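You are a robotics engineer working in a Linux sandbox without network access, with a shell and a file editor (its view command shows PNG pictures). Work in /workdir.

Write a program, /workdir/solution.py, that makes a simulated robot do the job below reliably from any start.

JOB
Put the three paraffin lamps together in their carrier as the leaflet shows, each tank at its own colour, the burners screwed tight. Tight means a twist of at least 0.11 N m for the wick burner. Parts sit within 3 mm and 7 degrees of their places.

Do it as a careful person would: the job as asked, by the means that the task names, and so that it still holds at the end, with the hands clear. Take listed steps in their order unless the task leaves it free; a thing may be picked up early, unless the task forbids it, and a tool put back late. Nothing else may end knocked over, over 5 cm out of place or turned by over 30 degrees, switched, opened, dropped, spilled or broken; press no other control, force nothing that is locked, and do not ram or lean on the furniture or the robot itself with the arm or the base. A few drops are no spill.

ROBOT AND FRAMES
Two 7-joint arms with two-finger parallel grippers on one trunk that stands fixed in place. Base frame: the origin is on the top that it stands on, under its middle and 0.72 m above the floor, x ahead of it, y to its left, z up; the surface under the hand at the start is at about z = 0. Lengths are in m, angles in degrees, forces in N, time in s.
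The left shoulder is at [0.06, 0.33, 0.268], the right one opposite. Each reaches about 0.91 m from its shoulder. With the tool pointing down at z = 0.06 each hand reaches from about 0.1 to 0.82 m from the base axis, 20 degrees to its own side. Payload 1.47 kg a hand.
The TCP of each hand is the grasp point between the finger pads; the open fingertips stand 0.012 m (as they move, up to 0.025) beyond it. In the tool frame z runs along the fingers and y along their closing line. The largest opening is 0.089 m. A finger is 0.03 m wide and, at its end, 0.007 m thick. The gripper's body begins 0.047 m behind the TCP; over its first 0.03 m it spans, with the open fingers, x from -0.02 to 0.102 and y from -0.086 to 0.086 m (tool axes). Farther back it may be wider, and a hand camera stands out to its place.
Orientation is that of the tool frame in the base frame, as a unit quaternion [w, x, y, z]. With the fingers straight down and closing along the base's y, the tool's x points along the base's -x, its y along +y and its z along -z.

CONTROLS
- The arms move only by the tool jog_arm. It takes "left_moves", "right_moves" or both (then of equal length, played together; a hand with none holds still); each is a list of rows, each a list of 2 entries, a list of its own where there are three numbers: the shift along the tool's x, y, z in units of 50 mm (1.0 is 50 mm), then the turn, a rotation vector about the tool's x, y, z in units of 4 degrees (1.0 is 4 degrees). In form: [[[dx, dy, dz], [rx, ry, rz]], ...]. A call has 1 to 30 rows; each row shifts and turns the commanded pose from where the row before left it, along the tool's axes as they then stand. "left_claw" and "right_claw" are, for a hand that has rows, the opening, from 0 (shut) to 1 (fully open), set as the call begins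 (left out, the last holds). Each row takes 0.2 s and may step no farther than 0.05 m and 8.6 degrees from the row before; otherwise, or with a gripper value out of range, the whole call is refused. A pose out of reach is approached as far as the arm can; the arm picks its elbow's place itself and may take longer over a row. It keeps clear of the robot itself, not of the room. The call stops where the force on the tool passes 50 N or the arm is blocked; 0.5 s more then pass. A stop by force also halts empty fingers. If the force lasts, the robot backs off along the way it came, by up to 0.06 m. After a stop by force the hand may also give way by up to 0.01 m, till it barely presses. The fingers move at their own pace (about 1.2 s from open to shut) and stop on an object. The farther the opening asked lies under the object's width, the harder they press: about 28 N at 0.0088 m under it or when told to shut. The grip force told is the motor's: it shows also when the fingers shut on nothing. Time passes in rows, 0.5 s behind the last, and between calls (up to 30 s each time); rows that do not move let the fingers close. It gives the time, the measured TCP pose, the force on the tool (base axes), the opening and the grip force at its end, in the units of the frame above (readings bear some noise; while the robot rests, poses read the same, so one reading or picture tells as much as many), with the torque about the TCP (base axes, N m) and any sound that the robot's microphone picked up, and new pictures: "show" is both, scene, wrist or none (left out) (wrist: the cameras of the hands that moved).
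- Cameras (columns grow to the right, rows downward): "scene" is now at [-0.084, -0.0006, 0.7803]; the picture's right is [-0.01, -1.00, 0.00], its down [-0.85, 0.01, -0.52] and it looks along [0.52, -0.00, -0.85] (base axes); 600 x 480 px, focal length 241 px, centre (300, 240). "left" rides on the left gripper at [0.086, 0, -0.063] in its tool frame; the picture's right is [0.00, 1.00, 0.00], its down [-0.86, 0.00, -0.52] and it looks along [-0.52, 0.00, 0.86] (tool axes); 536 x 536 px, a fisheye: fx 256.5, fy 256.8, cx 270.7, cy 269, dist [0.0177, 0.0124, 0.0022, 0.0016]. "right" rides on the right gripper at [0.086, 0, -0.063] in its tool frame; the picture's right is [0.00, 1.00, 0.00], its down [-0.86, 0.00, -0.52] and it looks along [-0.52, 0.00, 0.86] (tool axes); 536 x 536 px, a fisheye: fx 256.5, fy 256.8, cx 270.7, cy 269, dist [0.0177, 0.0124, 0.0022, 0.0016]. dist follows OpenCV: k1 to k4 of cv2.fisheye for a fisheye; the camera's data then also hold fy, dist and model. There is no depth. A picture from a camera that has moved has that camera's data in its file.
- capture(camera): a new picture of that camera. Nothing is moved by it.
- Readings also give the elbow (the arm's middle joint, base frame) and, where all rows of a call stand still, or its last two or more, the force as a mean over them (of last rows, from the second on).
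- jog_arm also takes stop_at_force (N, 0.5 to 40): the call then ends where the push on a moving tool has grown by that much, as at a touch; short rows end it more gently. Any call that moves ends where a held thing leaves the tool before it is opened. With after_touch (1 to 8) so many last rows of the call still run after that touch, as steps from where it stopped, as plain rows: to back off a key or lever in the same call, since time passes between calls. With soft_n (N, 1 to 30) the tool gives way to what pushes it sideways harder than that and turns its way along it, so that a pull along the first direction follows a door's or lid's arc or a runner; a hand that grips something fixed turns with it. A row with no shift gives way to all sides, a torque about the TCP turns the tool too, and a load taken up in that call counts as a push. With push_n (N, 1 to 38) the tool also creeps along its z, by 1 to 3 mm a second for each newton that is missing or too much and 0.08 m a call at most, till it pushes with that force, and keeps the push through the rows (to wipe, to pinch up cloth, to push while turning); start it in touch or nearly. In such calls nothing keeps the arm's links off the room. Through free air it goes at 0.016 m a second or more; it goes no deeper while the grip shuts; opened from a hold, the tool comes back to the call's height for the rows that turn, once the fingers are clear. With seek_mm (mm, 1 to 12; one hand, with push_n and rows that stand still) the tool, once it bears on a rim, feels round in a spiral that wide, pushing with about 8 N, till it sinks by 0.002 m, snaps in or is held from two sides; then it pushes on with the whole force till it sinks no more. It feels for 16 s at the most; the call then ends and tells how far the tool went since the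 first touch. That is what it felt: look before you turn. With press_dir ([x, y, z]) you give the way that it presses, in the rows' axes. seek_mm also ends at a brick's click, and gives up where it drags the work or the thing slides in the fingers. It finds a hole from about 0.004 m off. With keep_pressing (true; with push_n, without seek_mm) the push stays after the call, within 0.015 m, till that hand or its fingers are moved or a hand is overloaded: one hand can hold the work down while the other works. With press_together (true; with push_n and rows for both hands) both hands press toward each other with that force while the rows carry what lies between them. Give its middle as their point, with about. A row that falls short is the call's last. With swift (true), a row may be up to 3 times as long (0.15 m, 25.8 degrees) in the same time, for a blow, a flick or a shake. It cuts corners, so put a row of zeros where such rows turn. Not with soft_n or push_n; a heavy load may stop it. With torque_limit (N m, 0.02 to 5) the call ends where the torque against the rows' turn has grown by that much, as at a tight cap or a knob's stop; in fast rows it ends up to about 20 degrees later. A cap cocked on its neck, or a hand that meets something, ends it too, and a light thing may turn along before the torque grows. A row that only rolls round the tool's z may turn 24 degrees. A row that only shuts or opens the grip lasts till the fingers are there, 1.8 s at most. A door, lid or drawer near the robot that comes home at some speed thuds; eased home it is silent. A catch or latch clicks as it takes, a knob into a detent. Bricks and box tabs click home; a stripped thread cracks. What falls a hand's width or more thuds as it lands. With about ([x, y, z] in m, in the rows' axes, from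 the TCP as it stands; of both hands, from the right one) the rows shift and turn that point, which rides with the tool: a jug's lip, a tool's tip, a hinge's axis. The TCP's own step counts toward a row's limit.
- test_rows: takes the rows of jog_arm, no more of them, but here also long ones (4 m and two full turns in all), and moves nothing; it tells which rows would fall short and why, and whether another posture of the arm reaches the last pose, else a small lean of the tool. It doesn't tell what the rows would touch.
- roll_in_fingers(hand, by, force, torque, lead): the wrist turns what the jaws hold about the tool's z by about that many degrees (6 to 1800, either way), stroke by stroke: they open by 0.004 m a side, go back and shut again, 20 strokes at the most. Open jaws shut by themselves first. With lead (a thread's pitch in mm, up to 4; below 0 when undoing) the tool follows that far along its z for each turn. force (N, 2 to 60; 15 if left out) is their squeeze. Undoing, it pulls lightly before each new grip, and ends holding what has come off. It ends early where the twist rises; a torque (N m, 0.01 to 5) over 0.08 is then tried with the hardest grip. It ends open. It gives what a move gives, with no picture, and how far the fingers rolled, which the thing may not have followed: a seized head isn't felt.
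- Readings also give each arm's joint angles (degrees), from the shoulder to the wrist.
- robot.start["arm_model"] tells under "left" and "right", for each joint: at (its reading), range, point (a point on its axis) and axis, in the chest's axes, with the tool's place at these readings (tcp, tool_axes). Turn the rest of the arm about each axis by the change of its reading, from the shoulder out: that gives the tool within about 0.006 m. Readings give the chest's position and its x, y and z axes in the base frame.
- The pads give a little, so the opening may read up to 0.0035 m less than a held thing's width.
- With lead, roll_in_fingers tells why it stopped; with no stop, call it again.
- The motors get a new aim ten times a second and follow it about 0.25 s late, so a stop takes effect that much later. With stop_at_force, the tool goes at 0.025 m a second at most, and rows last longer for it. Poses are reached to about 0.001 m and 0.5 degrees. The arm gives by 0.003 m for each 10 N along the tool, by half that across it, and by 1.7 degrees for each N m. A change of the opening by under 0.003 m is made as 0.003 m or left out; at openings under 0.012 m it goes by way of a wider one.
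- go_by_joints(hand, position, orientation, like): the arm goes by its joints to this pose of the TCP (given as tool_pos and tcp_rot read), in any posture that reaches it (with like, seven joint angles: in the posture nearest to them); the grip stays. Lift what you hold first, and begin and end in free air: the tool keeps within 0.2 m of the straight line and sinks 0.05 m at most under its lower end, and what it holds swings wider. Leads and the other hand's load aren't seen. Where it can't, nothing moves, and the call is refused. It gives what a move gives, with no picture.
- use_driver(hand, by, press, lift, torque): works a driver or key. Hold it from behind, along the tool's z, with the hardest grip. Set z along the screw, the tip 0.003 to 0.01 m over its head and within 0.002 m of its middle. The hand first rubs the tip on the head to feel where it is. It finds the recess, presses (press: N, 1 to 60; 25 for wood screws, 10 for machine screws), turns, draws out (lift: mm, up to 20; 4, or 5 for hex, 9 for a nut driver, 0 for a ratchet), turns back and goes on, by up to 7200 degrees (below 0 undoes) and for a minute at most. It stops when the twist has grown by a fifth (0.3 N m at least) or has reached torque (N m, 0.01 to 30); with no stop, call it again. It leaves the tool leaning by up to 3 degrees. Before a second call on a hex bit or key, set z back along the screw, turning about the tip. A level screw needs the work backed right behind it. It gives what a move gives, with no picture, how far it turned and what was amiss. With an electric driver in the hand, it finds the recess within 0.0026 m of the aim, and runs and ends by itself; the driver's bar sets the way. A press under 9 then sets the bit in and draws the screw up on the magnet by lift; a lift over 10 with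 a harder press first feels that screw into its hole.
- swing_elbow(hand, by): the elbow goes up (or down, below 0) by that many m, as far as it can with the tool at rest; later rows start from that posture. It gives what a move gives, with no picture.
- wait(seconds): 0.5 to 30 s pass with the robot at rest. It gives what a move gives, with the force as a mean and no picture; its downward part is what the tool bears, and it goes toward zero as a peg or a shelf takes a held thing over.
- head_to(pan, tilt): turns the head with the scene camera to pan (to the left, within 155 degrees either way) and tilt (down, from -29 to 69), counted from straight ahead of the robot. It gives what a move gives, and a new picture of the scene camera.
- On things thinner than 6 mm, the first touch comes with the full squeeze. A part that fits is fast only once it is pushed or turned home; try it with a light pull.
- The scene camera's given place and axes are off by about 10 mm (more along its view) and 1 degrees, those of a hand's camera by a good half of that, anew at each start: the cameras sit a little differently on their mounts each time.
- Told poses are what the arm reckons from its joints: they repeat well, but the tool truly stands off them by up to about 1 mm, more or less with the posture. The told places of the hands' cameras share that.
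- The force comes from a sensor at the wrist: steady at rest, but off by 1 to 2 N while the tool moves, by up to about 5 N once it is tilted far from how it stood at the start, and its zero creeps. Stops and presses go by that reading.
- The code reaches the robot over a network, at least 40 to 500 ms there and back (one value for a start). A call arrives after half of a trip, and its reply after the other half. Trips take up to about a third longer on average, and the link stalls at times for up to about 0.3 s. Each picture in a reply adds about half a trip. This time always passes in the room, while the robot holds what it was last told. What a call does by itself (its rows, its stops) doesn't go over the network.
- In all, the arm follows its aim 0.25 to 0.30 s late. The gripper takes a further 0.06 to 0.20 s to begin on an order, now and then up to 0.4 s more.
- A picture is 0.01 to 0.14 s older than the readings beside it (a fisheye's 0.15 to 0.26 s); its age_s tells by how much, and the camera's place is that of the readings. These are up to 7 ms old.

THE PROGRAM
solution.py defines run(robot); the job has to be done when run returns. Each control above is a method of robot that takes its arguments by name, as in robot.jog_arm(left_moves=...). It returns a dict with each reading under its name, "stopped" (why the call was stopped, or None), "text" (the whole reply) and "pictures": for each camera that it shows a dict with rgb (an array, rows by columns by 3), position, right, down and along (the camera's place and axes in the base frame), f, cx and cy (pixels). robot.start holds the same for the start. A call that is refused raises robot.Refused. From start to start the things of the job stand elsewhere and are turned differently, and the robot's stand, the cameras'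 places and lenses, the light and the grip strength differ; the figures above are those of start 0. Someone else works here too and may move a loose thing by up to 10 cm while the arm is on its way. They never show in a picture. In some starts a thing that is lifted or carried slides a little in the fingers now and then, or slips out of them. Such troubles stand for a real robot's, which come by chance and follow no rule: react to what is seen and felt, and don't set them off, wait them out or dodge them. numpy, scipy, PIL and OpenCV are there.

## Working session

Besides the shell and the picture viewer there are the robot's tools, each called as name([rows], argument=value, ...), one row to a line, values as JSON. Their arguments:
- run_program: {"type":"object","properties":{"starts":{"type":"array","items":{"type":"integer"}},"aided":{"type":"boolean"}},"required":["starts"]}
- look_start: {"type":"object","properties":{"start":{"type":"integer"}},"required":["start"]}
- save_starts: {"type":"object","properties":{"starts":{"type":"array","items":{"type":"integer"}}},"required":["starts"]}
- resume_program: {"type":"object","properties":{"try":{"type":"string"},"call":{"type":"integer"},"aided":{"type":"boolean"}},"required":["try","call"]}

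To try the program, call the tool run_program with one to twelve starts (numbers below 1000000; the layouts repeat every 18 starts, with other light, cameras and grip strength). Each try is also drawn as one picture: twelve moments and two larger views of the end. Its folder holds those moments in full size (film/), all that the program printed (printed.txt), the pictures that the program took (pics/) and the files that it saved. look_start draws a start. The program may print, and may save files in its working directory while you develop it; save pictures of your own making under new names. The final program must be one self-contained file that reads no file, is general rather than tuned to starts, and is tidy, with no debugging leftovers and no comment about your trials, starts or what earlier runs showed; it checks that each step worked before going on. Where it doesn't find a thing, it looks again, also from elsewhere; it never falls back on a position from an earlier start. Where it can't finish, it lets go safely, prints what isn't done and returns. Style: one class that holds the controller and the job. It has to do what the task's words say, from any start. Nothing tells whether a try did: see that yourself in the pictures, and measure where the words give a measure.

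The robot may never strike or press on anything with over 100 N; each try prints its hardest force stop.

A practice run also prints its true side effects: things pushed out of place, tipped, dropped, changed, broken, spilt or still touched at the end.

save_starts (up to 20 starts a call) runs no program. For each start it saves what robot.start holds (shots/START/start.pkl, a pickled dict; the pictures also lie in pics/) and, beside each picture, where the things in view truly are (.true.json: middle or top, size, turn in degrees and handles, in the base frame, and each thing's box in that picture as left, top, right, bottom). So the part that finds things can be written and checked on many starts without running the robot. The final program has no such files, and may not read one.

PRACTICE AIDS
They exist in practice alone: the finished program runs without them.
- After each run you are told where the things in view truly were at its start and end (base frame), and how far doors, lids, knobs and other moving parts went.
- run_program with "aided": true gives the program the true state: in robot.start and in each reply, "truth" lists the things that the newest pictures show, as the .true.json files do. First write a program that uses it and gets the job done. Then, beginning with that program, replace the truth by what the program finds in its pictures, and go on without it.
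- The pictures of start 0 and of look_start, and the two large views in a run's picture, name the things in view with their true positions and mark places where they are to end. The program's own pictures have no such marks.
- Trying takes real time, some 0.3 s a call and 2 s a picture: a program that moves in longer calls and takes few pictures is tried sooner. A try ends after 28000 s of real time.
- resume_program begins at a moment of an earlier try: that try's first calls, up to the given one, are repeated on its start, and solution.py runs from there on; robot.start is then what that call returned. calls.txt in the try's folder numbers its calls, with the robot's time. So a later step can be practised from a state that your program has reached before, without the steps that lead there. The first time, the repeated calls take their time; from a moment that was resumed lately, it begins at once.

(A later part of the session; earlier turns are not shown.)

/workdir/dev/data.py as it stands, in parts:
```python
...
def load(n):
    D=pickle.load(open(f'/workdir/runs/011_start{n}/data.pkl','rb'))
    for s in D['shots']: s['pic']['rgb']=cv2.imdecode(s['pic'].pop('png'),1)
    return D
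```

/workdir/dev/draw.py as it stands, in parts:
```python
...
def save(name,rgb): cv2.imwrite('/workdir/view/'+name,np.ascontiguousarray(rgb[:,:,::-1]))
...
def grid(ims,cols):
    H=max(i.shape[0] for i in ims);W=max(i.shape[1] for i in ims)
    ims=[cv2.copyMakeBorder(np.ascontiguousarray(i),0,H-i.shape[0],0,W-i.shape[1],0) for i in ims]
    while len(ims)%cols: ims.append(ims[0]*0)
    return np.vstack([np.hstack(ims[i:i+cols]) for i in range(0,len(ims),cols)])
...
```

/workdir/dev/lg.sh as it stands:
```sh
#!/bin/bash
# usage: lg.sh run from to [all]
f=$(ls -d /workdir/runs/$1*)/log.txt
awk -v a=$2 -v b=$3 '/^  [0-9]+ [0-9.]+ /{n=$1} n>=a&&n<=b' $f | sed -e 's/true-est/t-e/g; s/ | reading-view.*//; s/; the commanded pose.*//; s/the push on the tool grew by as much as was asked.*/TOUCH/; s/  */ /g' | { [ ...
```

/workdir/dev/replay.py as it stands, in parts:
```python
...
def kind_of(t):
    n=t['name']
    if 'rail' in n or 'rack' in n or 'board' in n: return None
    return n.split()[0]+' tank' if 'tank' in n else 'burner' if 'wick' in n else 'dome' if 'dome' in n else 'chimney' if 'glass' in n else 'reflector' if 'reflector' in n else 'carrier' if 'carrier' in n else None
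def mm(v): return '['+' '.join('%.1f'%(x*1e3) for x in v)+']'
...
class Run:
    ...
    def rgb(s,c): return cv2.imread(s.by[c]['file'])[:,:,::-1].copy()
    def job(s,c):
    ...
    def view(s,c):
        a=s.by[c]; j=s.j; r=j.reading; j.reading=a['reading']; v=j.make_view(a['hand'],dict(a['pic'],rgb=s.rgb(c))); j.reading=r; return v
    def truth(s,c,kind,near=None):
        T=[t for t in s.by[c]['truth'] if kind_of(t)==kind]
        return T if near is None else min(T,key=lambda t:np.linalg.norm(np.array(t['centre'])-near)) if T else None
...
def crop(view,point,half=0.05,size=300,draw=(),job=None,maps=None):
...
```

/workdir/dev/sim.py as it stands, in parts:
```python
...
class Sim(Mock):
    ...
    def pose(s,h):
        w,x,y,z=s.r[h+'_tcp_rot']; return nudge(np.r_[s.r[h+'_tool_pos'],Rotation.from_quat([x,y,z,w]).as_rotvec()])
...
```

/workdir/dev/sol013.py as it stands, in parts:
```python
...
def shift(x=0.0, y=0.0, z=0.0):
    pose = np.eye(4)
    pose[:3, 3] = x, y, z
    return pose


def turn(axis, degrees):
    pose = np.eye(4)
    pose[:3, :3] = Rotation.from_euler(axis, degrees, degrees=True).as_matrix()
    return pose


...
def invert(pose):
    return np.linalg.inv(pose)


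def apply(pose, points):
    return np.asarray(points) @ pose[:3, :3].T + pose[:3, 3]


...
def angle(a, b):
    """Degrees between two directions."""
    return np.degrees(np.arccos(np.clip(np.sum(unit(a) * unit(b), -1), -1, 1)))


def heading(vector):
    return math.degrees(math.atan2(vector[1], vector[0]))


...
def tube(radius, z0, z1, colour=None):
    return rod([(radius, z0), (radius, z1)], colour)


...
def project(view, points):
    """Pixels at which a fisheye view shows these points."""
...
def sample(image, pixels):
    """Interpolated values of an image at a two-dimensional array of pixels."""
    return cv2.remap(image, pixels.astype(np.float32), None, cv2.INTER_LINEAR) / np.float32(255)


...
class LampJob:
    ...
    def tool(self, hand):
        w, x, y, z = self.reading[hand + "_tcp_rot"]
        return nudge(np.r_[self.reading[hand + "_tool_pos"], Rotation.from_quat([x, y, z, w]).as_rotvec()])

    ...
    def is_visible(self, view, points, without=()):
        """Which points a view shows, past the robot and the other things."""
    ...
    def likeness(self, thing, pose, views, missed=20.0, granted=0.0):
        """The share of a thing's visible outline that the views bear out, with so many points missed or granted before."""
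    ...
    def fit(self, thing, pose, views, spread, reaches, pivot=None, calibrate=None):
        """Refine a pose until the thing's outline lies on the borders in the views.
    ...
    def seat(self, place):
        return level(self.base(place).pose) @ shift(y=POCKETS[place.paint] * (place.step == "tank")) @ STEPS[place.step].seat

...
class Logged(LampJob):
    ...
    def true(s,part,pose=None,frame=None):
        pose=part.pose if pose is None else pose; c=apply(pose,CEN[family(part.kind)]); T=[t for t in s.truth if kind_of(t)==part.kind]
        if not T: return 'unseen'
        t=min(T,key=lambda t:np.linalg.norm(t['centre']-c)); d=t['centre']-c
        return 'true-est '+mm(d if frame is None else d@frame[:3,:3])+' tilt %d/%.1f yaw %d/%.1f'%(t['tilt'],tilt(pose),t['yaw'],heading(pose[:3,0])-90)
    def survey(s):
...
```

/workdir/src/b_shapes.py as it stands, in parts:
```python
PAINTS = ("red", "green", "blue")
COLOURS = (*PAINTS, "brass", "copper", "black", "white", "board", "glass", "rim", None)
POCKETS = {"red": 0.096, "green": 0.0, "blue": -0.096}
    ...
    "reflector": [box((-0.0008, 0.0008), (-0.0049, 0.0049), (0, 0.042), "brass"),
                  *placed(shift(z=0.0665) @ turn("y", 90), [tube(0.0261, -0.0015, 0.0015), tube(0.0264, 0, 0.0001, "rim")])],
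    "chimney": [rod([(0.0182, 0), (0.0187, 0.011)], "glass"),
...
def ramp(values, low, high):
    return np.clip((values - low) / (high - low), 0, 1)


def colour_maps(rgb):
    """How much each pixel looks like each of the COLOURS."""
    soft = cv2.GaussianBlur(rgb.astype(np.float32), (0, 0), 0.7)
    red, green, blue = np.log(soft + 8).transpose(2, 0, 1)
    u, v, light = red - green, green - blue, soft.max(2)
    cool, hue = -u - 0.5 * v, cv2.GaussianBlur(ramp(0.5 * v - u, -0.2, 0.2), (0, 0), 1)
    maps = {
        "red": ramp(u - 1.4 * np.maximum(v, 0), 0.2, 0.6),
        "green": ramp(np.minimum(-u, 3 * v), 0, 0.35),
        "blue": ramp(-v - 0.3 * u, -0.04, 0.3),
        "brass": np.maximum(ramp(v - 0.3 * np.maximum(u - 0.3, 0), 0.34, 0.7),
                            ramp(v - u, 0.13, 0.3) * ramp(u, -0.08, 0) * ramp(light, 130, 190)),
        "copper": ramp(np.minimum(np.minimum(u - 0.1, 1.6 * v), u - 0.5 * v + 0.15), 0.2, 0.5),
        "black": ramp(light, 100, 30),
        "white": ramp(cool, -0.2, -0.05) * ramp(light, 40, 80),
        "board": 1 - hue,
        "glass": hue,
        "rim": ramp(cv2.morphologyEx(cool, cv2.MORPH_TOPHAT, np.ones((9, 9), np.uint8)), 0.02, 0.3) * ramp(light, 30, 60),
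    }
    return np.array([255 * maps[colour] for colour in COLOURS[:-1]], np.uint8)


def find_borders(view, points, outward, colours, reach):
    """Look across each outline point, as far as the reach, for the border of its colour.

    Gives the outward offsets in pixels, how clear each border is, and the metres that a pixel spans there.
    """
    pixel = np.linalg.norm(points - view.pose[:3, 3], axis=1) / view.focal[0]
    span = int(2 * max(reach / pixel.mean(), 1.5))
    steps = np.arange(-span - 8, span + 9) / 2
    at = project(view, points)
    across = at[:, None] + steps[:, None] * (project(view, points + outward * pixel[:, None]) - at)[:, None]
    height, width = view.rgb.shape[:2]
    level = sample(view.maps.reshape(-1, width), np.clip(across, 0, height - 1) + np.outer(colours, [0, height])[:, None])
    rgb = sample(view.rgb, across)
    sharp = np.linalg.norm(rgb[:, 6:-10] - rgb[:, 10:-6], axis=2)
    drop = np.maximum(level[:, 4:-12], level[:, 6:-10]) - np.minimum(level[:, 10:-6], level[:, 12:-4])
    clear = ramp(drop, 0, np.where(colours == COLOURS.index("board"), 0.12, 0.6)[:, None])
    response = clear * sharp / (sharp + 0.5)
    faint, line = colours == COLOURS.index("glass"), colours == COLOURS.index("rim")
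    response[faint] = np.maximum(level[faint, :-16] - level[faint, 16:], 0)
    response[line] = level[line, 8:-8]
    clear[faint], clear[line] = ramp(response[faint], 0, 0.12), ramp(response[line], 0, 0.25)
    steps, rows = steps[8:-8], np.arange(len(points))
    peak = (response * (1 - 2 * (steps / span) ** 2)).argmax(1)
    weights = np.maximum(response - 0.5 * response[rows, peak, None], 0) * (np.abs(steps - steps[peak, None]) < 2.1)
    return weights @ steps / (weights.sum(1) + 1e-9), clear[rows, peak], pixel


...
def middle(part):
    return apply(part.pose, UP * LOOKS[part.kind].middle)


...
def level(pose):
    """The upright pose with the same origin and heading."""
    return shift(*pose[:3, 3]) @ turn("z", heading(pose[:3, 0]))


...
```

View /workdir/view/a.png

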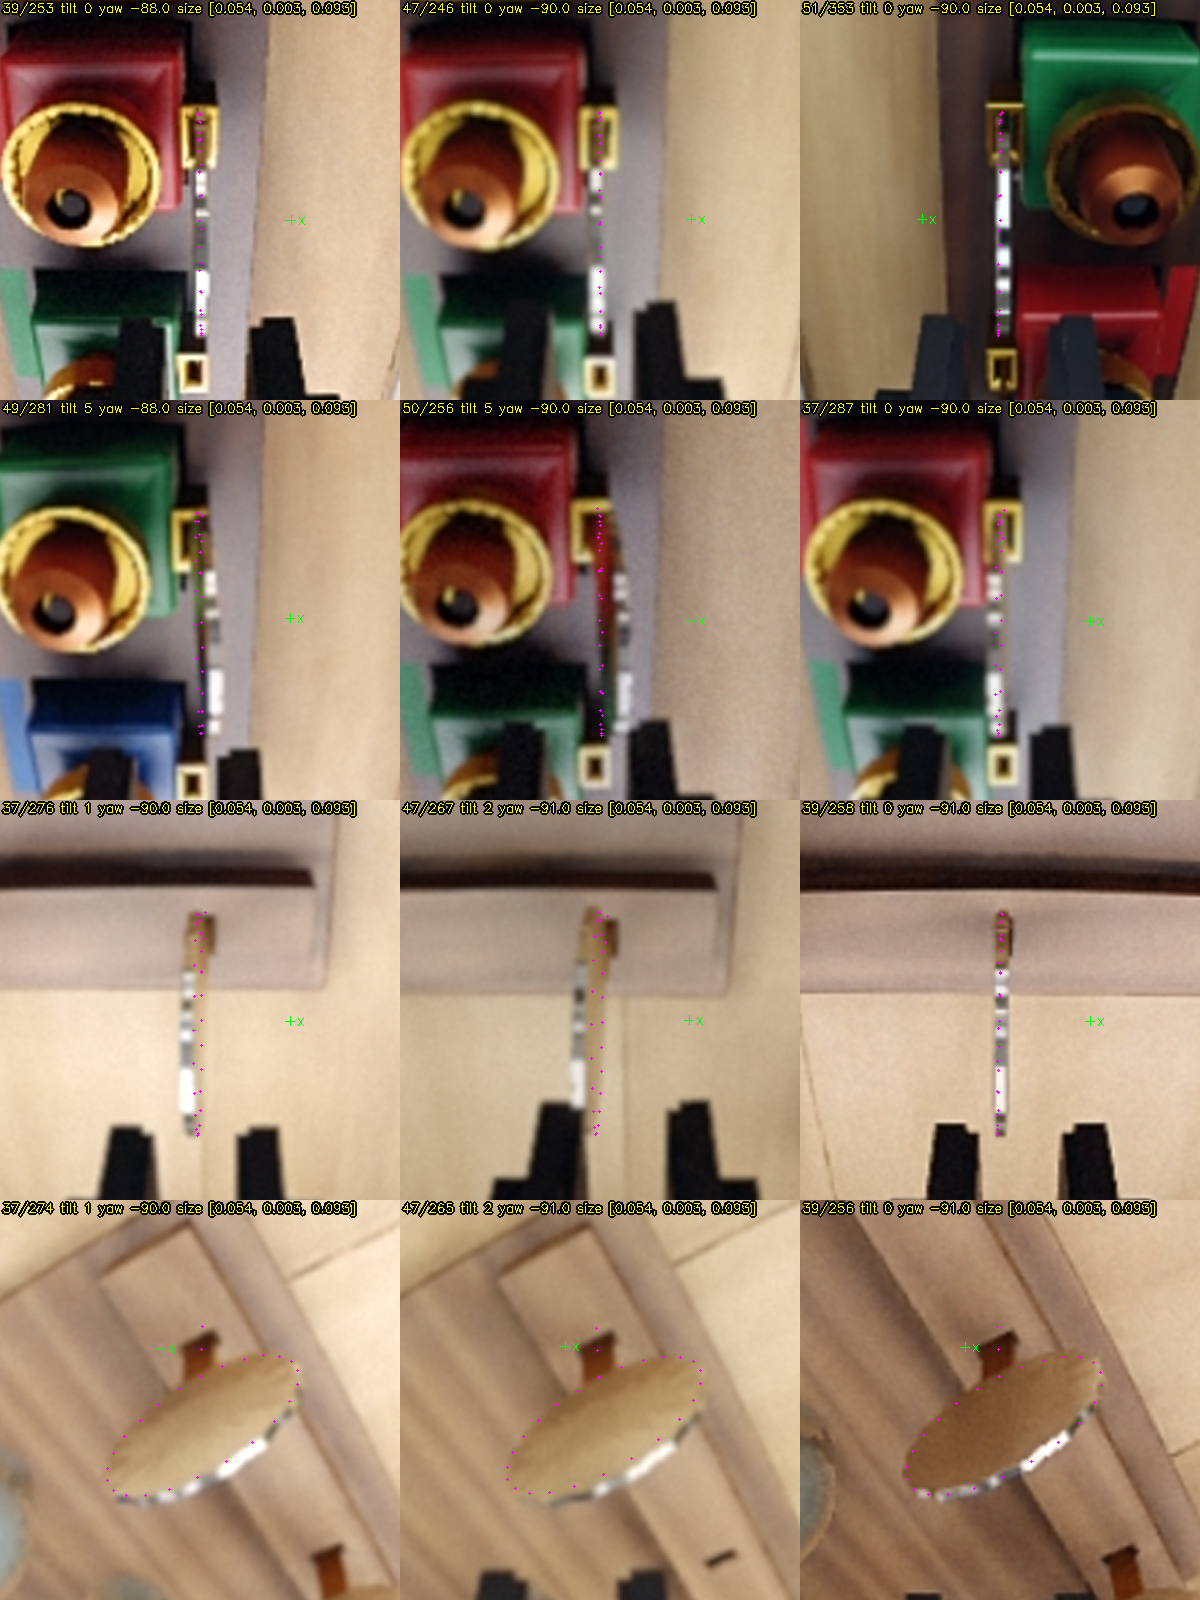

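```bash
cd /workdir; export OMP_NUM_THREADS=1 OPENBLAS_NUM_THREADS=1; cp -r src /tmp/src013; python - <<'E'
import re
p='/workdir/src/b_shapes.py'; s=open(p).read()
s=s.replace('''"glass", "rim", None)''','''"glass", "rim", "silver", None)''')
s=s.replace('''tube(0.0264, 0, 0.0001, "rim")''','''tube(0.0264, 0, 0.0001, "silver")''')
s=s.replace('''        "rim": ramp(cv2.morphologyEx(cool, cv2.MORPH_TOPHAT, np.ones((9, 9), np.uint8)), 0.02, 0.3) * ramp(light, 30, 60),
''','''        "rim": ramp(ridges(cool, 9), 0.02, 0.3) * ramp(light, 30, 60),
        "silver": cv2.GaussianBlur(ramp(cool, -0.2, -0.08) * np.maximum(
            ramp(ridges(soft[..., 2], 13), 25, 110), 0.6 * ramp(ridges(cool, 13), 0.1, 0.35) * ramp(light, 40, 70)), (0, 0), 1.3),
''')
s=s.replace('''def colour_maps(rgb):''','''def ridges(image, width):
    """How far an image stands out in lines and spots narrower than so many pixels."""
    return cv2.morphologyEx(image, cv2.MORPH_TOPHAT, np.ones((width, width), np.uint8))


def colour_maps(rgb):''')
s=s.replace('''    faint, line = colours == COLOURS.index("glass"), colours == COLOURS.index("rim")
''','''    faint, line = colours == COLOURS.index("glass"), colours > COLOURS.index("glass")
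''')
open(p,'w').write(s)
E
cat > dev/refl2.py <<'E'
exec(open('/workdir/dev/replay.py').read())
import re
if not os.path.exists('/tmp/refl.pkl'):
  D=[]
  for d in sorted(glob.glob('/workdir/runs/013_*')):
    name=os.path.basename(d); L=open(d+'/log.txt').read().split('\n'); n=0
    for l in L:
        m=re.match(r'  (\d+) ',l)
        if m: n=int(m[1])
        if l.startswith('IDENT reflector') or re.match('CONFIRM .* reflector',l): D.append((name,n,l.startswith('CONF')))
  pickle.dump(D,open('/tmp/refl.pkl','wb'))
RS={}; ims=[]
for name,n,conf in pickle.load(open('/tmp/refl.pkl','rb')):
    R=RS.get(name) or Run(name); RS={name:R}; cs=[c for c in R.by if c<=n]
    if n not in R.by: continue
    j=R.job(n); V=[R.view(c) for c in (cs[-1:] if conf else cs[-2:])]
    part=min([t for t in j.things if t.kind=='reflector'],key=lambda t:np.linalg.norm(middle(t)-V[-1].tool[:3,3])); t=R.truth(n,'reflector',middle(part))
    if t is None: continue
    g=level(part.pose); g[2,3]=0.008
    if conf:
        tank=min([u for u in j.things if 'tank' in u.kind],key=lambda u:np.linalg.norm(u.pose[:3,3]-g[:3,3])); g=level(tank.pose)@shift(0.032,0,0.022)
    out=[]
    for dx in (0,) if conf else (0,-7,7):
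      for lean in (0,-4,4):
        f=g@shift(dx/1000); p=j.fit(part,f@turn('y',lean),V,[0.7,1,0.1,0.1,3,1] if conf else [3,3,0.1,0.1,3,2],(5,4,3,2,1.5,1),f)
        out.append((j.likeness(part,p,V),p))
    a,p=max(out,key=lambda o:o[0]); lean=np.degrees(np.arcsin(p[:3,2]@g[:3,0])); e=(np.array(t['centre'])-apply(p,[0,0,.0465]))@g[:3,:3]
    foot=(np.array(t['centre'])-p[:3,3])@g[:3,0]-0.0465*np.radians(t['tilt'])*(1 if conf else -1)
    print(name[-2:],n,'C' if conf else 'I','tilt',t['tilt'],'like %.2f lean %.1f centre'%(a,lean),mm(e[:2]),'foot %.1f'%(foot*1e3),'moved',mm((p-g)[:3,3]@g[:3,:2]),'yaw %.1f'%((t['yaw']+90-heading(p[:3,0])+90)%180-90))
    if (name[-2:],n) in (('39',253),('49',281),('47',267)):
        for v in V: ims+= [crop(v,apply(p,[0,0,.055]),.05,300,[('reflector',p,(255,0,255))]),crop(v,apply(p,[0,0,.055]),.05,300,maps=('brass','silver','black'))]
save('a.png',grid(ims,4))
E
python dev/refl2.py
```

```text
37 276 I tilt 1 like 0.29 lean -0.4 centre [1.2 -1.2] foot 1.7 moved [-2.6 0.7] yaw 0.1
37 287 C tilt 0 like 0.29 lean -0.1 centre [0.1 -0.9] foot 0.0 moved [-0.0 0.0] yaw -0.3
37 292 I tilt 1 like 0.27 lean -0.5 centre [1.4 -0.6] foot 1.9 moved [-2.8 0.1] yaw 0.1
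37 303 C tilt 0 like 0.31 lean 0.3 centre [0.6 -1.9] foot 0.8 moved [0.0 0.0] yaw 0.2
37 308 I tilt 1 like 0.20 lean -1.1 centre [0.9 -1.4] foot 0.8 moved [-6.8 1.8] yaw -0.8
37 319 C tilt 0 like 0.23 lean -0.1 centre [0.1 -1.3] foot -0.0 moved [-0.0 0.0] yaw 0.6
39 242 I tilt 1 like 0.32 lean -1.1 centre [0.2 -0.0] foot 0.0 moved [-0.6 0.2] yaw 0.1
39 253 C tilt 0 like 0.25 lean -0.2 centre [0.1 -0.1] foot -0.1 moved [-0.0 0.0] yaw 0.5
39 258 I tilt 0 like 0.34 lean 1.0 centre [0.6 -0.6] foot 1.4 moved [-5.8 0.9] yaw -0.6
39 329 I tilt 2 like 0.25 lean -0.8 centre [1.2 0.3] foot 2.2 moved [-6.9 1.3] yaw -1.1
39 332 I tilt 2 like 0.27 lean -3.7 centre [-1.3 3.6] foot -2.6 moved [0.0 0.1] yaw -0.3
39 344 C tilt 0 like 0.26 lean -3.1 centre [3.0 1.3] foot 0.6 moved [-0.0 0.1] yaw -0.7
47 235 I tilt 1 like 0.22 lean -1.4 centre [0.6 -0.5] foot 0.3 moved [-0.6 0.7] yaw -0.2
47 246 C tilt 0 like 0.31 lean 0.0 centre [0.7 -1.5] foot 0.7 moved [-0.0 0.0] yaw -0.2
47 251 I tilt 2 like 0.25 lean -1.2 centre [0.6 -0.8] foot 1.2 moved [-4.7 0.8] yaw -0.9
47 263 C tilt 0 like 0.31 lean -0.2 centre [0.8 -0.5] foot 0.6 moved [-0.0 0.0] yaw -0.1
47 267 I tilt 2 like 0.28 lean -2.8 centre [0.9 -0.3] foot 0.2 moved [-6.7 -1.9] yaw -1.0
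47 277 C tilt 0 like 0.19 lean -0.7 centre [0.3 -0.8] foot -0.3 moved [-0.0 0.0] yaw -0.3
49 253 I tilt 1 like 0.34 lean -1.4 centre [0.2 1.3] foot -0.2 moved [-1.0 0.1] yaw 0.1
49 264 C tilt 0 like 0.29 lean -0.1 centre [0.1 -1.4] foot 0.0 moved [0.0 0.0] yaw -0.3
49 269 I tilt 1 like 0.26 lean -1.7 centre [-0.8 1.1] foot -1.4 moved [-0.9 0.5] yaw -0.1
49 281 C tilt 5 like 0.30 lean -3.5 centre [6.3 1.2] foot -0.6 moved [-0.0 -0.0] yaw 1.6
49 291 I tilt 2 like 0.27 lean -3.5 centre [-0.7 3.5] foot -1.9 moved [-2.6 -0.7] yaw -1.0
49 294 I tilt 2 like 0.28 lean -3.2 centre [-0.7 3.5] foot -1.7 moved [0.1 0.3] yaw -0.5
49 306 C tilt 0 like 0.20 lean 0.2 centre [0.6 0.1] foot 0.7 moved [0.0 0.0] yaw -0.1
50 245 I tilt 1 like 0.28 lean -1.5 centre [-0.1 -0.6] foot -0.5 moved [-0.9 0.3] yaw 0.0
50 256 C tilt 5 like 0.24 lean 4.6 centre [-1.1 -1.9] foot -1.4 moved [0.0 0.0] yaw -0.4
50 261 I tilt 0 like 0.28 lean 1.1 centre [0.6 -1.1] foot 1.4 moved [-5.7 1.1] yaw 0.3
50 272 C tilt 0 like 0.32 lean -0.4 centre [-0.4 -2.1] foot -0.7 moved [-0.0 0.0] yaw -0.1
50 277 I tilt 2 like 0.23 lean 1.5 centre [-0.8 0.5] foot 2.1 moved [-7.7 1.7] yaw -1.0
51 316 I tilt 1 like 0.35 lean -0.2 centre [1.7 -0.2] foot 2.4 moved [-2.6 0.2] yaw -0.0
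51 328 C tilt 0 like 0.35 lean -0.0 centre [0.0 -0.6] foot 0.0 moved [-0.0 0.0] yaw 0.3
51 333 I tilt 0 like 0.33 lean 0.2 centre [1.1 -0.2] foot 1.3 moved [-4.3 0.1] yaw -0.1
51 353 C tilt 0 like 0.39 lean 0.1 centre [1.2 0.4] foot 1.3 moved [-0.0 -0.0] yaw -0.3
51 358 I tilt 5 like 0.31 lean -3.3 centre [0.5 -2.4] foot 1.9 moved [-8.9 -1.7] yaw 0.1
```

View /workdir/view/a.png

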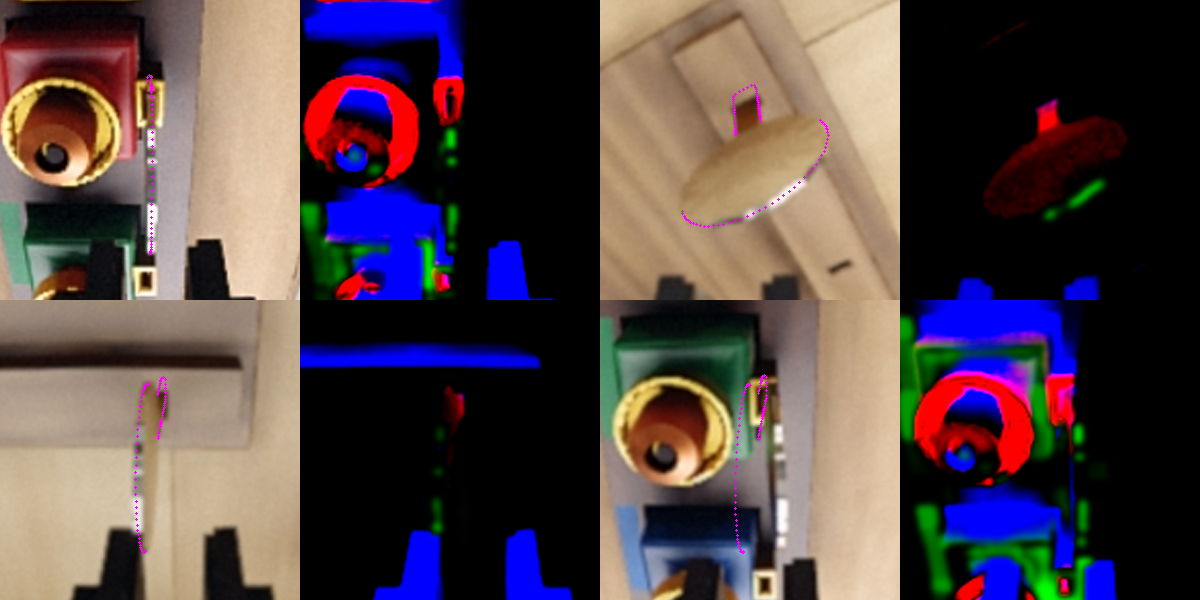

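```bash
cd /workdir; export OMP_NUM_THREADS=1 OPENBLAS_NUM_THREADS=1; for r in 37 39 47 49 50 51; do grep -h -B1 -E "^LOWER (reflector|chimney)" runs/013_start$r/log.txt | grep -v "^--" | sed -e 's/ {.stop_at.*//; s/true-est//; s/  */ /g' | awk -v r=$r '/^ [0-9]/{n=$1; f=$(NF-2)$(NF-1)$NF; next}{print r,n,f,$0}' | cut -c1-130; done; cat > /tmp/a.py <<'E'
exec(open('/workdir/dev/replay.py').read())
for name in ('37','47','49'):
    R=Run('013_start'+name); last={}
    for a in R.snaps:
        if a['call']<230: continue
        for t in a['truth']:
            k=kind_of(t)
            if k and (k=='reflector' or 'tank' in k or k=='carrier'):
                c=np.array(t['centre'])
                if k=='reflector' and not 0.081<c[2]<0.0845: continue
                key=(k,round((c[1]-R.start['truth'][0]['centre'][1])/0.03) if k=='reflector' else 0); key=(k,0) if k!='reflector' else (k,int(np.argmin([abs(c[1]-u['centre'][1]) for u in sorted([u for u in R.snaps[-1]['truth'] if 'tank' in u['name']],key=lambda u:u['centre'][1])])))
                v=(tuple((c*1000).round().astype(int).tolist()),t['tilt'],t['yaw'])
                if last.get(key)!=v: print(name,a['call'],key[0][:5],key[1],v,end=' ; ')
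                last[key]=v
    print()
E
python /tmp/a.py
```

```text
37 284 [0.4,0.1,0.9] LOWER reflector gap -0.4 off [0.4 0.2] [-0.3 -0.2 0.9] tilt 1/0.1 yaw -89/-89.8
37 300 [0.9,0.3,0.8] LOWER reflector gap -0.1 off [0.7 -0.0] [0.2 -1.0 0.6] tilt 2/0.1 yaw -90/-89.8
37 316 [1.0,1.6,0.9] LOWER reflector gap -0.3 off [0.5 0.9] [-0.3 -2.9 0.8] tilt 0/0.4 yaw -89/-89.7
37 331 [0.0,0.1,0.0] LOWER chimney gap 2.0 off [0.5 0.8] [-0.6 0.2 -2.0] tilt 1/0.2 yaw -135/-29.6
37 346 [0.6,0.1,-0.9] LOWER chimney gap 18.8 off [0.7 0.0] [-0.1 -0.8 -0.9] tilt 0/0.3 yaw -32/-30.3
37 350 [0.5,-0.1,0.2] LOWER chimney gap 1.7 off [-0.6 0.5] [0.4 -0.5 -1.8] tilt 0/0.4 yaw -32/-30.3
37 368 [0.8,-0.6,-0.7] LOWER chimney gap 18.8 off [-0.1 -0.0] [0.2 -0.2 -0.8] tilt 1/0.1 yaw -129/-9.7
37 372 [0.9,-0.5,-0.6] LOWER chimney gap 18.4 off [-0.4 -0.4] [-0.5 -0.1 -0.4] tilt 4/0.5 yaw -129/-9.3
37 376 [0.1,-0.6,-0.1] LOWER chimney gap 1.6 off [0.5 -0.3] [-0.2 -0.0 -0.7] tilt 3/0.1 yaw -130/-9.9
39 250 [-0.5,-0.3,1.3] LOWER reflector gap 1.2 off [0.3 0.8] [-0.1 -0.8 -0.7] tilt 0/0.4 yaw -88/-88.2
39 341 [-0.1,0.1,1.5] LOWER reflector gap -2.9 off [1.2 -0.5] [-0.4 -0.0 3.4] tilt 2/0.3 yaw -89/-88.8
47 243 [-0.1,0.0,1.4] LOWER reflector gap -0.2 off [0.4 -0.4] [0.5 -2.9 0.7] tilt 1/0.3 yaw -90/-89.7
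47 260 [1.0,1.5,0.9] LOWER reflector gap -1.3 off [0.2 0.7] [-0.4 -2.0 1.9] tilt 1/0.4 yaw -90/-89.8
47 274 [0.3,-0.6,1.1] LOWER reflector gap 3.6 off [-0.3 -0.3] [-0.0 -1.6 -3.1] tilt 2/0.1 yaw -90/-89.6
47 290 [0.0,-0.4,0.7] LOWER chimney gap 0.7 off [-0.2 0.6] [0.7 0.4 -0.7] tilt 0/0.1 yaw -31/-29.7
47 307 [0.3,-0.3,0.7] LOWER chimney gap 0.1 off [-0.4 0.7] [0.5 0.3 -0.1] tilt 0/0.4 yaw -13/-29.8
47 324 [0.0,-0.5,1.0] LOWER chimney gap 0.7 off [-0.4 0.6] [0.6 -0.5 -0.8] tilt 0/0.4 yaw 158/-29.9
49 261 [-0.2,0.4,0.8] LOWER reflector gap -1.1 off [-0.3 -0.2] [0.6 -2.3 1.6] tilt 1/0.4 yaw 90/-269.7
49 278 [-0.2,0.0,0.1] LOWER reflector gap 5.2 off [-0.0 0.6] [0.4 -0.2 -4.7] tilt 1/0.3 yaw -90/-89.6
49 303 [0.2,0.0,0.2] LOWER reflector gap -0.7 off [0.4 0.2] [0.3 1.7 1.2] tilt 3/0.3 yaw -90/-89.6
49 324 [0.0,0.5,0.2] LOWER chimney gap 1.2 off [0.2 0.7] [0.2 -0.2 -1.2] tilt 0/0.2 yaw -35/-29.6
49 342 [0.2,0.4,0.2] LOWER chimney gap 0.2 off [0.1 0.6] [-0.0 0.3 -0.2] tilt 0/0.2 yaw -154/-9.4
49 369 [0.0,0.1,0.0] LOWER chimney gap -0.3 off [0.3 0.9] [-0.4 -0.8 0.3] tilt 0/0.3 yaw 127/-49.7
49 386 [0.0,0.1,-0.8] LOWER chimney gap 17.6 off [0.1 0.5] [-0.2 -0.7 -0.6] tilt 3/0.1 yaw -173/-30.0
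49 390 [0.0,0.0,0.6] LOWER chimney gap 1.6 off [-0.1 0.5] [-0.1 -1.5 -0.6] tilt 2/0.2 yaw -173/-30.0
50 253 [0.0,0.8,0.6] LOWER reflector gap -0.1 off [-0.0 0.9] [-0.4 -1.8 0.6] tilt 1/0.2 yaw -90/-89.8
50 269 [0.0,0.3,1.4] LOWER reflector gap 0.1 off [-0.0 0.9] [-0.7 -2.9 0.4] tilt 1/0.1 yaw -90/-90.2
51 325 [-0.4,-1.2,0.9] LOWER reflector gap -0.8 off [0.3 0.2] [-0.1 -0.6 1.2] tilt 0/0.3 yaw 91/-269.6
51 342 [-0.2,-2.4,0.2] LOWER reflector gap 14.6 off [-1.0 0.1] [-0.1 1.6 0.9] tilt 0/0.2 yaw -90/-89.9
51 346 [-0.2,-1.6,-0.4] LOWER reflector gap 13.9 off [0.3 -0.9] [-0.0 1.1 0.6] tilt 0/0.2 yaw -89/-89.4
51 350 [-0.1,-0.9,1.1] LOWER reflector gap -0.8 off [0.6 0.4] [0.6 1.1 1.3] tilt 0/0.1 yaw -90/-89.9
37 233 carri 0 ((310, -35, 26), 0, -90.0) ; 37 233 red t 0 ((311, 61, 37), 0, -90.0) ; 37 233 green 0 ((311, -35, 37), 0, -89.0) ; 37 233 blue  0 ((310, -131, 37), 0, -89.0) ; 37 238 red t 0 ((312, 61, 37), 0, -90.0) ; 37 272 blue  0 ((311, -130, 37), 0, -90.0) ; 37 287 red t 0 ((311, 61, 37), 0, -90.0) ; 37 287 refle 2 ((338, 61, 83), 0, -90.0) ; 37 303 green 0 ((311, -36, 37), 0, -91.0) ; 37 303 refle 1 ((338, -36, 83), 0, -90.0) ; 37 319 refle 0 ((337, -132, 83), 0, -89.0) ; 37 319 blue  0 ((310, -132, 37), 0, -91.0) ; 37 334 red t 0 ((312, 61, 37), 0, -90.0) ; 37 334 refle 2 ((342, 61, 82), 5, -90.0) ; 37 353 refle 1 ((341, -36, 82), 5, -91.0) ; 37 379 refle 0 ((340, -132, 82), 5, -91.0) ; 37 379 blue  0 ((311, -131, 37), 0, -91.0) ; 
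47 230 carri 0 ((315, -37, 26), 0, -90.0) ; 47 230 red t 0 ((316, 58, 37), 0, -89.0) ; 47 230 green 0 ((316, -37, 37), 0, -89.0) ; 47 230 blue  0 ((316, -133, 37), 0, -89.0) ; 47 246 red t 0 ((316, 58, 37), 0, -90.0) ; 47 246 refle 2 ((343, 58, 83), 0, -90.0) ; 47 263 green 0 ((316, -38, 37), 0, -90.0) ; 47 263 refle 1 ((343, -38, 83), 0, -90.0) ; 47 277 blue  0 ((315, -134, 37), 0, -90.0) ; 47 277 refle 0 ((342, -134, 83), 0, -90.0) ; 47 293 red t 0 ((317, 58, 37), 0, -90.0) ; 47 293 refle 0 ((342, -133, 83), 0, -90.0) ; 47 310 green 0 ((316, -37, 37), 0, -90.0) ; 47 327 blue  0 ((316, -134, 37), 0, -90.0) ; 
49 234 carri 0 ((260, 115, 26), 0, -90.0) ; 49 234 red t 0 ((261, 211, 37), 0, -88.0) ; 49 234 green 0 ((261, 115, 37), 0, -88.0) ; 49 234 blue  0 ((261, 19, 37), 0, -89.0) ; 49 264 red t 0 ((261, 210, 37), 0, -90.0) ; 49 264 refle 2 ((288, 210, 83), 0, 90.0) ; 49 281 refle 1 ((291, 116, 82), 5, -88.0) ; 49 306 refle 0 ((289, 18, 83), 0, -90.0) ; 49 306 blue  0 ((262, 18, 37), 0, -90.0) ; 49 345 green 0 ((261, 115, 37), 0, -89.0) ; 49 345 refle 1 ((291, 116, 82), 5, -89.0) ; 
```

```bash
cd /workdir; export OMP_NUM_THREADS=1 OPENBLAS_NUM_THREADS=1; cat > /tmp/a.py <<'E'
exec(open('/workdir/dev/replay.py').read())
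for name in ('37','47','49','50','51','39'):
    R=Run('013_start'+name); last={}; x0=None
    for a in [dict(R.start,call=0)]+R.snaps:
        for t in a['truth']:
            k=kind_of(t); c=np.array(t['centre'])
            if 'rail' in t['name'] : key='rail'; v=(round(c[0]*1e3),t['yaw'])
            elif k=='reflector' and c[2]<0.057: key=round((c[0]-R.start['truth'][0]['centre'][0])/0.088+0.3); v=(round(c[0]*1e3),t['tilt'])
            else: continue
            if last.get(key)!=v: print(a['call'],key,v,end=' ; ')
            last[key]=v
    print('\n')
E
python /tmp/a.py; dev/lg.sh 013_start37 327 335 all | cut -c1-170;  dev/lg.sh 013_start47 288 293 all | cut -c1-170
```

```text
0 0 (261, 1) ; 0 1 (349, 1) ; 0 2 (437, 1) ; 306 0 (256, 1) ; 

0 0 (261, 1) ; 0 1 (349, 1) ; 0 2 (437, 1) ; 241 1 (345, 2) ; 241 2 (433, 2) ; 258 2 (430, 2) ; 

0 0 (211, 1) ; 0 1 (299, 1) ; 0 2 (387, 1) ; 259 0 (210, 1) ; 259 1 (298, 1) ; 276 0 (207, 2) ; 

0 0 (261, 1) ; 0 1 (349, 1) ; 0 2 (437, 1) ; 251 0 (259, 0) ; 251 1 (347, 0) ; 267 0 (256, 2) ; 

0 0 (211, 1) ; 0 1 (299, 1) ; 0 2 (387, 1) ; 323 1 (297, 0) ; 323 2 (385, 0) ; 340 2 (377, 5) ; 

0 0 (211, 1) ; 0 1 (299, 1) ; 0 2 (387, 1) ; 248 0 (207, 2) ; 248 1 (296, 0) ; 264 0 (206, 2) ; 264 1 (295, 1) ; 

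 327 866.5 go_b r [0.3079, 0.0597, 0.2749] [56, -3, 1, 112, 0, 70, -63] w 0.03 F [0.7, 0.0, -0.9] 
 328 868.4 go_b r [0.3074, 0.0611, 0.2157] [56, 0, 2, 120, 0, 61, -63] w 0.03 F [0.7, -0.2, -1.0] 
 329 869.3 jog_ r [0.3075, 0.0609, 0.2157] [56, 0, 2, 120, 0, 61, -63] w 0.03 F [0.4, -0.2, -1.0] {'show': 'wrist'} 
BASE burner True [-0.1 -1.2 0.0]<0.0 0.0 -0.0> like 0.45 t-e [-2.0 0.8 -0.0] tilt 0/0.0 yaw -79/-29.6
HELD chimney prior: t-e [-0.8 -0.0 0.8] tilt 0/0.1 yaw -136/-29.6 | moved [-0.0 -0.0 -0.6] foot [-0.0 -0.0 -0.6] like 0.47
 330 870.3 jog_ r [0.307, 0.0597, 0.2008] [56, 0, 2, 122, 0, 58, -63] w 0.03 F [0.5, -0.1, -0.8] 
 331 872.7 jog_ r [0.3088, 0.0605, 0.1719] [55, 2, 2, 124, 0, 54, -63] w 0.03 F [0.0, 0.1, 0.0] {'stop_at_force': 4} stopped in row 3 (right hand): the force on the tool 
LOWER chimney gap 2.0 off [0.5 0.8] t-e [-0.6 0.2 -2.0] tilt 1/0.2 yaw -135/-29.6
 332 874.0 jog_ r [0.3089, 0.0605, 0.1719] [55, 2, 2, 124, 0, 54, -63] w 0.04 F [0.6, -0.1, -0.3] {'right_claw': 0.449} 
 333 875.3 jog_ r [0.3086, 0.0606, 0.2326] [55, -1, 3, 118, 0, 64, -63] w 0.04 F [0.6, -0.1, -0.2] 
 334 876.2 jog_ r [0.3087, 0.0607, 0.2324] [55, -1, 3, 118, 0, 64, -63] w 0.04 F [0.5, 0.1, -0.5] {'show': 'wrist'} 
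CONFIRM red chimney True [0.8 0.7 -0.0]<-0.1 0.1 0.0> like 0.61 t-e [-0.0 0.8 -0.0] tilt 0/0.0 yaw -135/-29.6
INSTALL green chimney 876.2
PLAN chimney [ 0.35 -0.353 0.048] tilt 0 ('right', 'pitch', 0, 'cost 2.9', True, True) cpu 0.2
 335 879.9 go_b r [0.3448, -0.344, 0.1749] [6, -35, -8, 157, -5, 58, 62] w 0.04 F [0.8, 0.1, -0.5] 
 288 844.2 jog_ r [0.3102, 0.0593, 0.2166] [56, -1, 1, 120, 0, 61, -63] w 0.0304 F [0.2, -0.2, 0.1] {'show': 'wrist'} 
BASE burner True [-0.1 1.5 0.0]<0.0 0.0 -0.0> like 0.40 t-e [-0.5 -0.1 -0.0] tilt 0/0.0 yaw 28/-209.9
HELD chimney prior: t-e [-0.8 0.3 -0.2] tilt 1/0.1 yaw -32/-30.0 | moved [-0.0 -0.1 -0.7] foot [-0.0 -0.1 -0.7] like 0.48
 289 845.4 jog_ r [0.3114, 0.0575, 0.2018] [56, 0, 1, 122, 0, 58, -63] w 0.0304 F [-0.1, -0.3, 0.7] 
 290 847.9 jog_ r [0.3112, 0.0587, 0.1714] [56, 2, 2, 124, 0, 54, -63] w 0.0304 F [0.0, -0.4, 0.7] {'stop_at_force': 4} stopped in row 3 (right hand): the force on the to
LOWER chimney gap 0.7 off [-0.2 0.6] t-e [0.7 0.4 -0.7] tilt 0/0.1 yaw -31/-29.7
 291 849.3 jog_ r [0.3112, 0.0587, 0.1714] [56, 2, 2, 124, 0, 54, -63] w 0.0404 F [0.0, -0.3, 0.5] {'right_claw': 0.454} 
 292 850.8 jog_ r [0.3115, 0.0579, 0.2308] [55, -2, 2, 118, 0, 63, -63] w 0.0404 F [0.2, -0.4, 0.3] 
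 293 851.8 jog_ r [0.3115, 0.058, 0.2317] [55, -2, 2, 118, 0, 63, -63] w 0.0404 F [0.4, -0.3, 0.5] {'show': 'wrist'} 
CONFIRM red chimney True [-0.5 -0.3 -0.0]<0.1 0.0 -180.0> like 0.61 t-e [0.5 0.9 -0.0] tilt 0/0.0 yaw -30/-209.9
INSTALL green chimney 851.8
PLAN chimney [ 0.556 -0.395 0.041] tilt 0 ('right', 'pitch', 0, 'cost 2.6', True, True) cpu 0.1
```

```bash
cd /workdir; export OMP_NUM_THREADS=1 OPENBLAS_NUM_THREADS=1; cat > dev/refl3.py <<'E'
exec(open('/workdir/dev/replay.py').read())
def shine(rgb):
    soft=cv2.GaussianBlur(rgb.astype(np.float32),(0,0),0.7); lo=soft.min(2)
    return (255*cv2.GaussianBlur(ramp(ridges(lo,13),25,120),(0,0),1.3)).astype(np.uint8)
a=np.radians(np.arange(-60,61,4)); ARC=np.c_[0*a,.0261*np.sin(a),.0665+.0261*np.cos(a)]
for name in ('37','47','49','50','51','39'):
    R=Run('013_start'+name); out=[]
    for s in R.snaps:
        n=s['call']
        if n<230 or s['held']['right'] or s['held']['left']: continue
        j=None
        for t in s['truth']:
            c=np.array(t['centre'])
            if kind_of(t)!='reflector' or not .081<c[2]<.0845: continue
            eye=np.array(s['pic']['position'])
            if np.linalg.norm(eye-c)>.25 or angle(c-eye,np.array(s['pic']['along']))>50: continue
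            if j is None: j=R.job(n); v=R.view(n); M=shine(v.rgb)
            tank=min([u for u in j.things if 'tank' in u.kind],key=lambda u:np.linalg.norm(u.pose[:3,3]-c)); seat=level(j.fit(tank,tank.pose,[v],[2,2,.05,.01,.01,1],(5,3,2,1.5,1,1)))@shift(.032,0,.022)
            refl=[u for u in j.things if u.kind=='reflector']; L=np.arange(-7,8); S=[]
            vis=j.is_visible(v,apply(seat,ARC),refl)
            if vis.sum()<8: continue
            for l in L: S.append(sample(M,project(v,apply(seat@turn('y',l),ARC[vis]))[None]).mean())
            S=np.array(S); e=apply(invert(seat),eye)
            print(name,n,'true',t['tilt'],'est',L[S.argmax()],'up %.2f back %.2f fwd %.2f'%(S[5:10].max(),S[10:].max(),S[:5].max()),'vis',vis.sum(),'eye',(e*1e3).round().astype(int),'' if (abs(L[S.argmax()])>2)==(t['tilt']>2) else '<<<<')
E
python dev/refl3.py
```

```text
37 287 true 0 est 0 up 0.54 back 0.19 fwd 0.18 vis 31 eye [  0  87 206] 
37 303 true 0 est 0 up 0.56 back 0.24 fwd 0.17 vis 31 eye [ -1  87 207] 
37 303 true 0 est 0 up 0.67 back 0.00 fwd 0.02 vis 31 eye [ -1  -9 207] 
37 319 true 0 est 0 up 0.19 back 0.00 fwd 0.11 vis 31 eye [  0  86 207] 
37 319 true 0 est 0 up 0.61 back 0.00 fwd 0.01 vis 31 eye [ -2  -9 207] 
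37 334 true 5 est -7 up 0.09 back 0.04 fwd 0.17 vis 26 eye [-73  73 259] 
37 353 true 5 est -7 up 0.05 back 0.05 fwd 0.22 vis 25 eye [-74  73 257] 
37 353 true 5 est 5 up 0.07 back 0.18 fwd 0.09 vis 13 eye [-75 -21 257] 
37 379 true 5 est -7 up 0.01 back 0.00 fwd 0.06 vis 17 eye [-105   63  243] 
37 379 true 5 est 5 up 0.01 back 0.18 fwd 0.05 vis 9 eye [-105  -34  243] 
47 246 true 0 est 0 up 0.45 back 0.14 fwd 0.07 vis 31 eye [ -1  86 205] 
47 263 true 0 est 0 up 0.55 back 0.00 fwd 0.02 vis 31 eye [ -1 -10 206] 
47 263 true 0 est 0 up 0.41 back 0.16 fwd 0.08 vis 31 eye [  0  86 206] 
47 277 true 0 est -1 up 0.48 back 0.00 fwd 0.01 vis 31 eye [ -2  -9 212] 
47 277 true 0 est 0 up 0.16 back 0.03 fwd 0.12 vis 31 eye [ -1  86 212] 
47 293 true 0 est 0 up 0.07 back 0.00 fwd 0.07 vis 25 eye [-75  73 259] 
47 310 true 0 est 1 up 0.18 back 0.01 fwd 0.04 vis 16 eye [-74 -20 257] 
47 310 true 0 est -7 up 0.03 back 0.00 fwd 0.13 vis 25 eye [-75  76 257] <<<<
47 327 true 0 est 0 up 0.19 back 0.00 fwd 0.06 vis 31 eye [-48 -12 258] 
47 327 true 0 est -7 up 0.07 back 0.00 fwd 0.13 vis 31 eye [-46  84 258] <<<<
49 264 true 0 est 0 up 0.59 back 0.28 fwd 0.27 vis 31 eye [  0  86 206] 
49 281 true 5 est 5 up 0.14 back 0.19 fwd 0.18 vis 31 eye [  1  85 212] 
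49 281 true 0 est 0 up 0.64 back 0.00 fwd 0.01 vis 31 eye [ -1 -11 212] 
49 306 true 0 est 0 up 0.27 back 0.00 fwd 0.15 vis 31 eye [ -2  99 191] 
49 306 true 5 est 4 up 0.01 back 0.35 fwd 0.03 vis 31 eye [ -1   3 191] 
49 327 true 0 est 1 up 0.13 back 0.02 fwd 0.02 vis 31 eye [-47  82 259] 
49 345 true 5 est 5 up 0.00 back 0.07 fwd 0.04 vis 31 eye [-47  83 257] 
49 345 true 0 est 1 up 0.14 back 0.00 fwd 0.12 vis 31 eye [-49 -12 257] 
49 393 true 0 est 0 up 0.51 back 0.00 fwd 0.00 vis 31 eye [-17 -82 257] 
50 256 true 5 est 5 up 0.06 back 0.43 fwd 0.17 vis 31 eye [  0  87 208] 
50 272 true 0 est 0 up 0.56 back 0.23 fwd 0.16 vis 31 eye [  1  88 208] 
50 272 true 5 est 4 up 0.03 back 0.48 fwd 0.01 vis 31 eye [  0  -8 208] 
51 328 true 0 est 0 up 0.35 back 0.15 fwd 0.35 vis 31 eye [  0  86 207] 
51 353 true 0 est 0 up 0.45 back 0.00 fwd 0.01 vis 31 eye [  -3 -184  206] 
51 353 true 0 est 0 up 0.48 back 0.00 fwd 0.02 vis 31 eye [  0 -87 207] 
39 253 true 0 est -5 up 0.25 back 0.00 fwd 0.30 vis 31 eye [ -1  88 208] <<<<
39 344 true 0 est 0 up 0.53 back 0.05 fwd 0.31 vis 31 eye [  1 100 189] 
39 344 true 0 est 0 up 0.53 back 0.00 fwd 0.02 vis 31 eye [ -2   4 189] 
```

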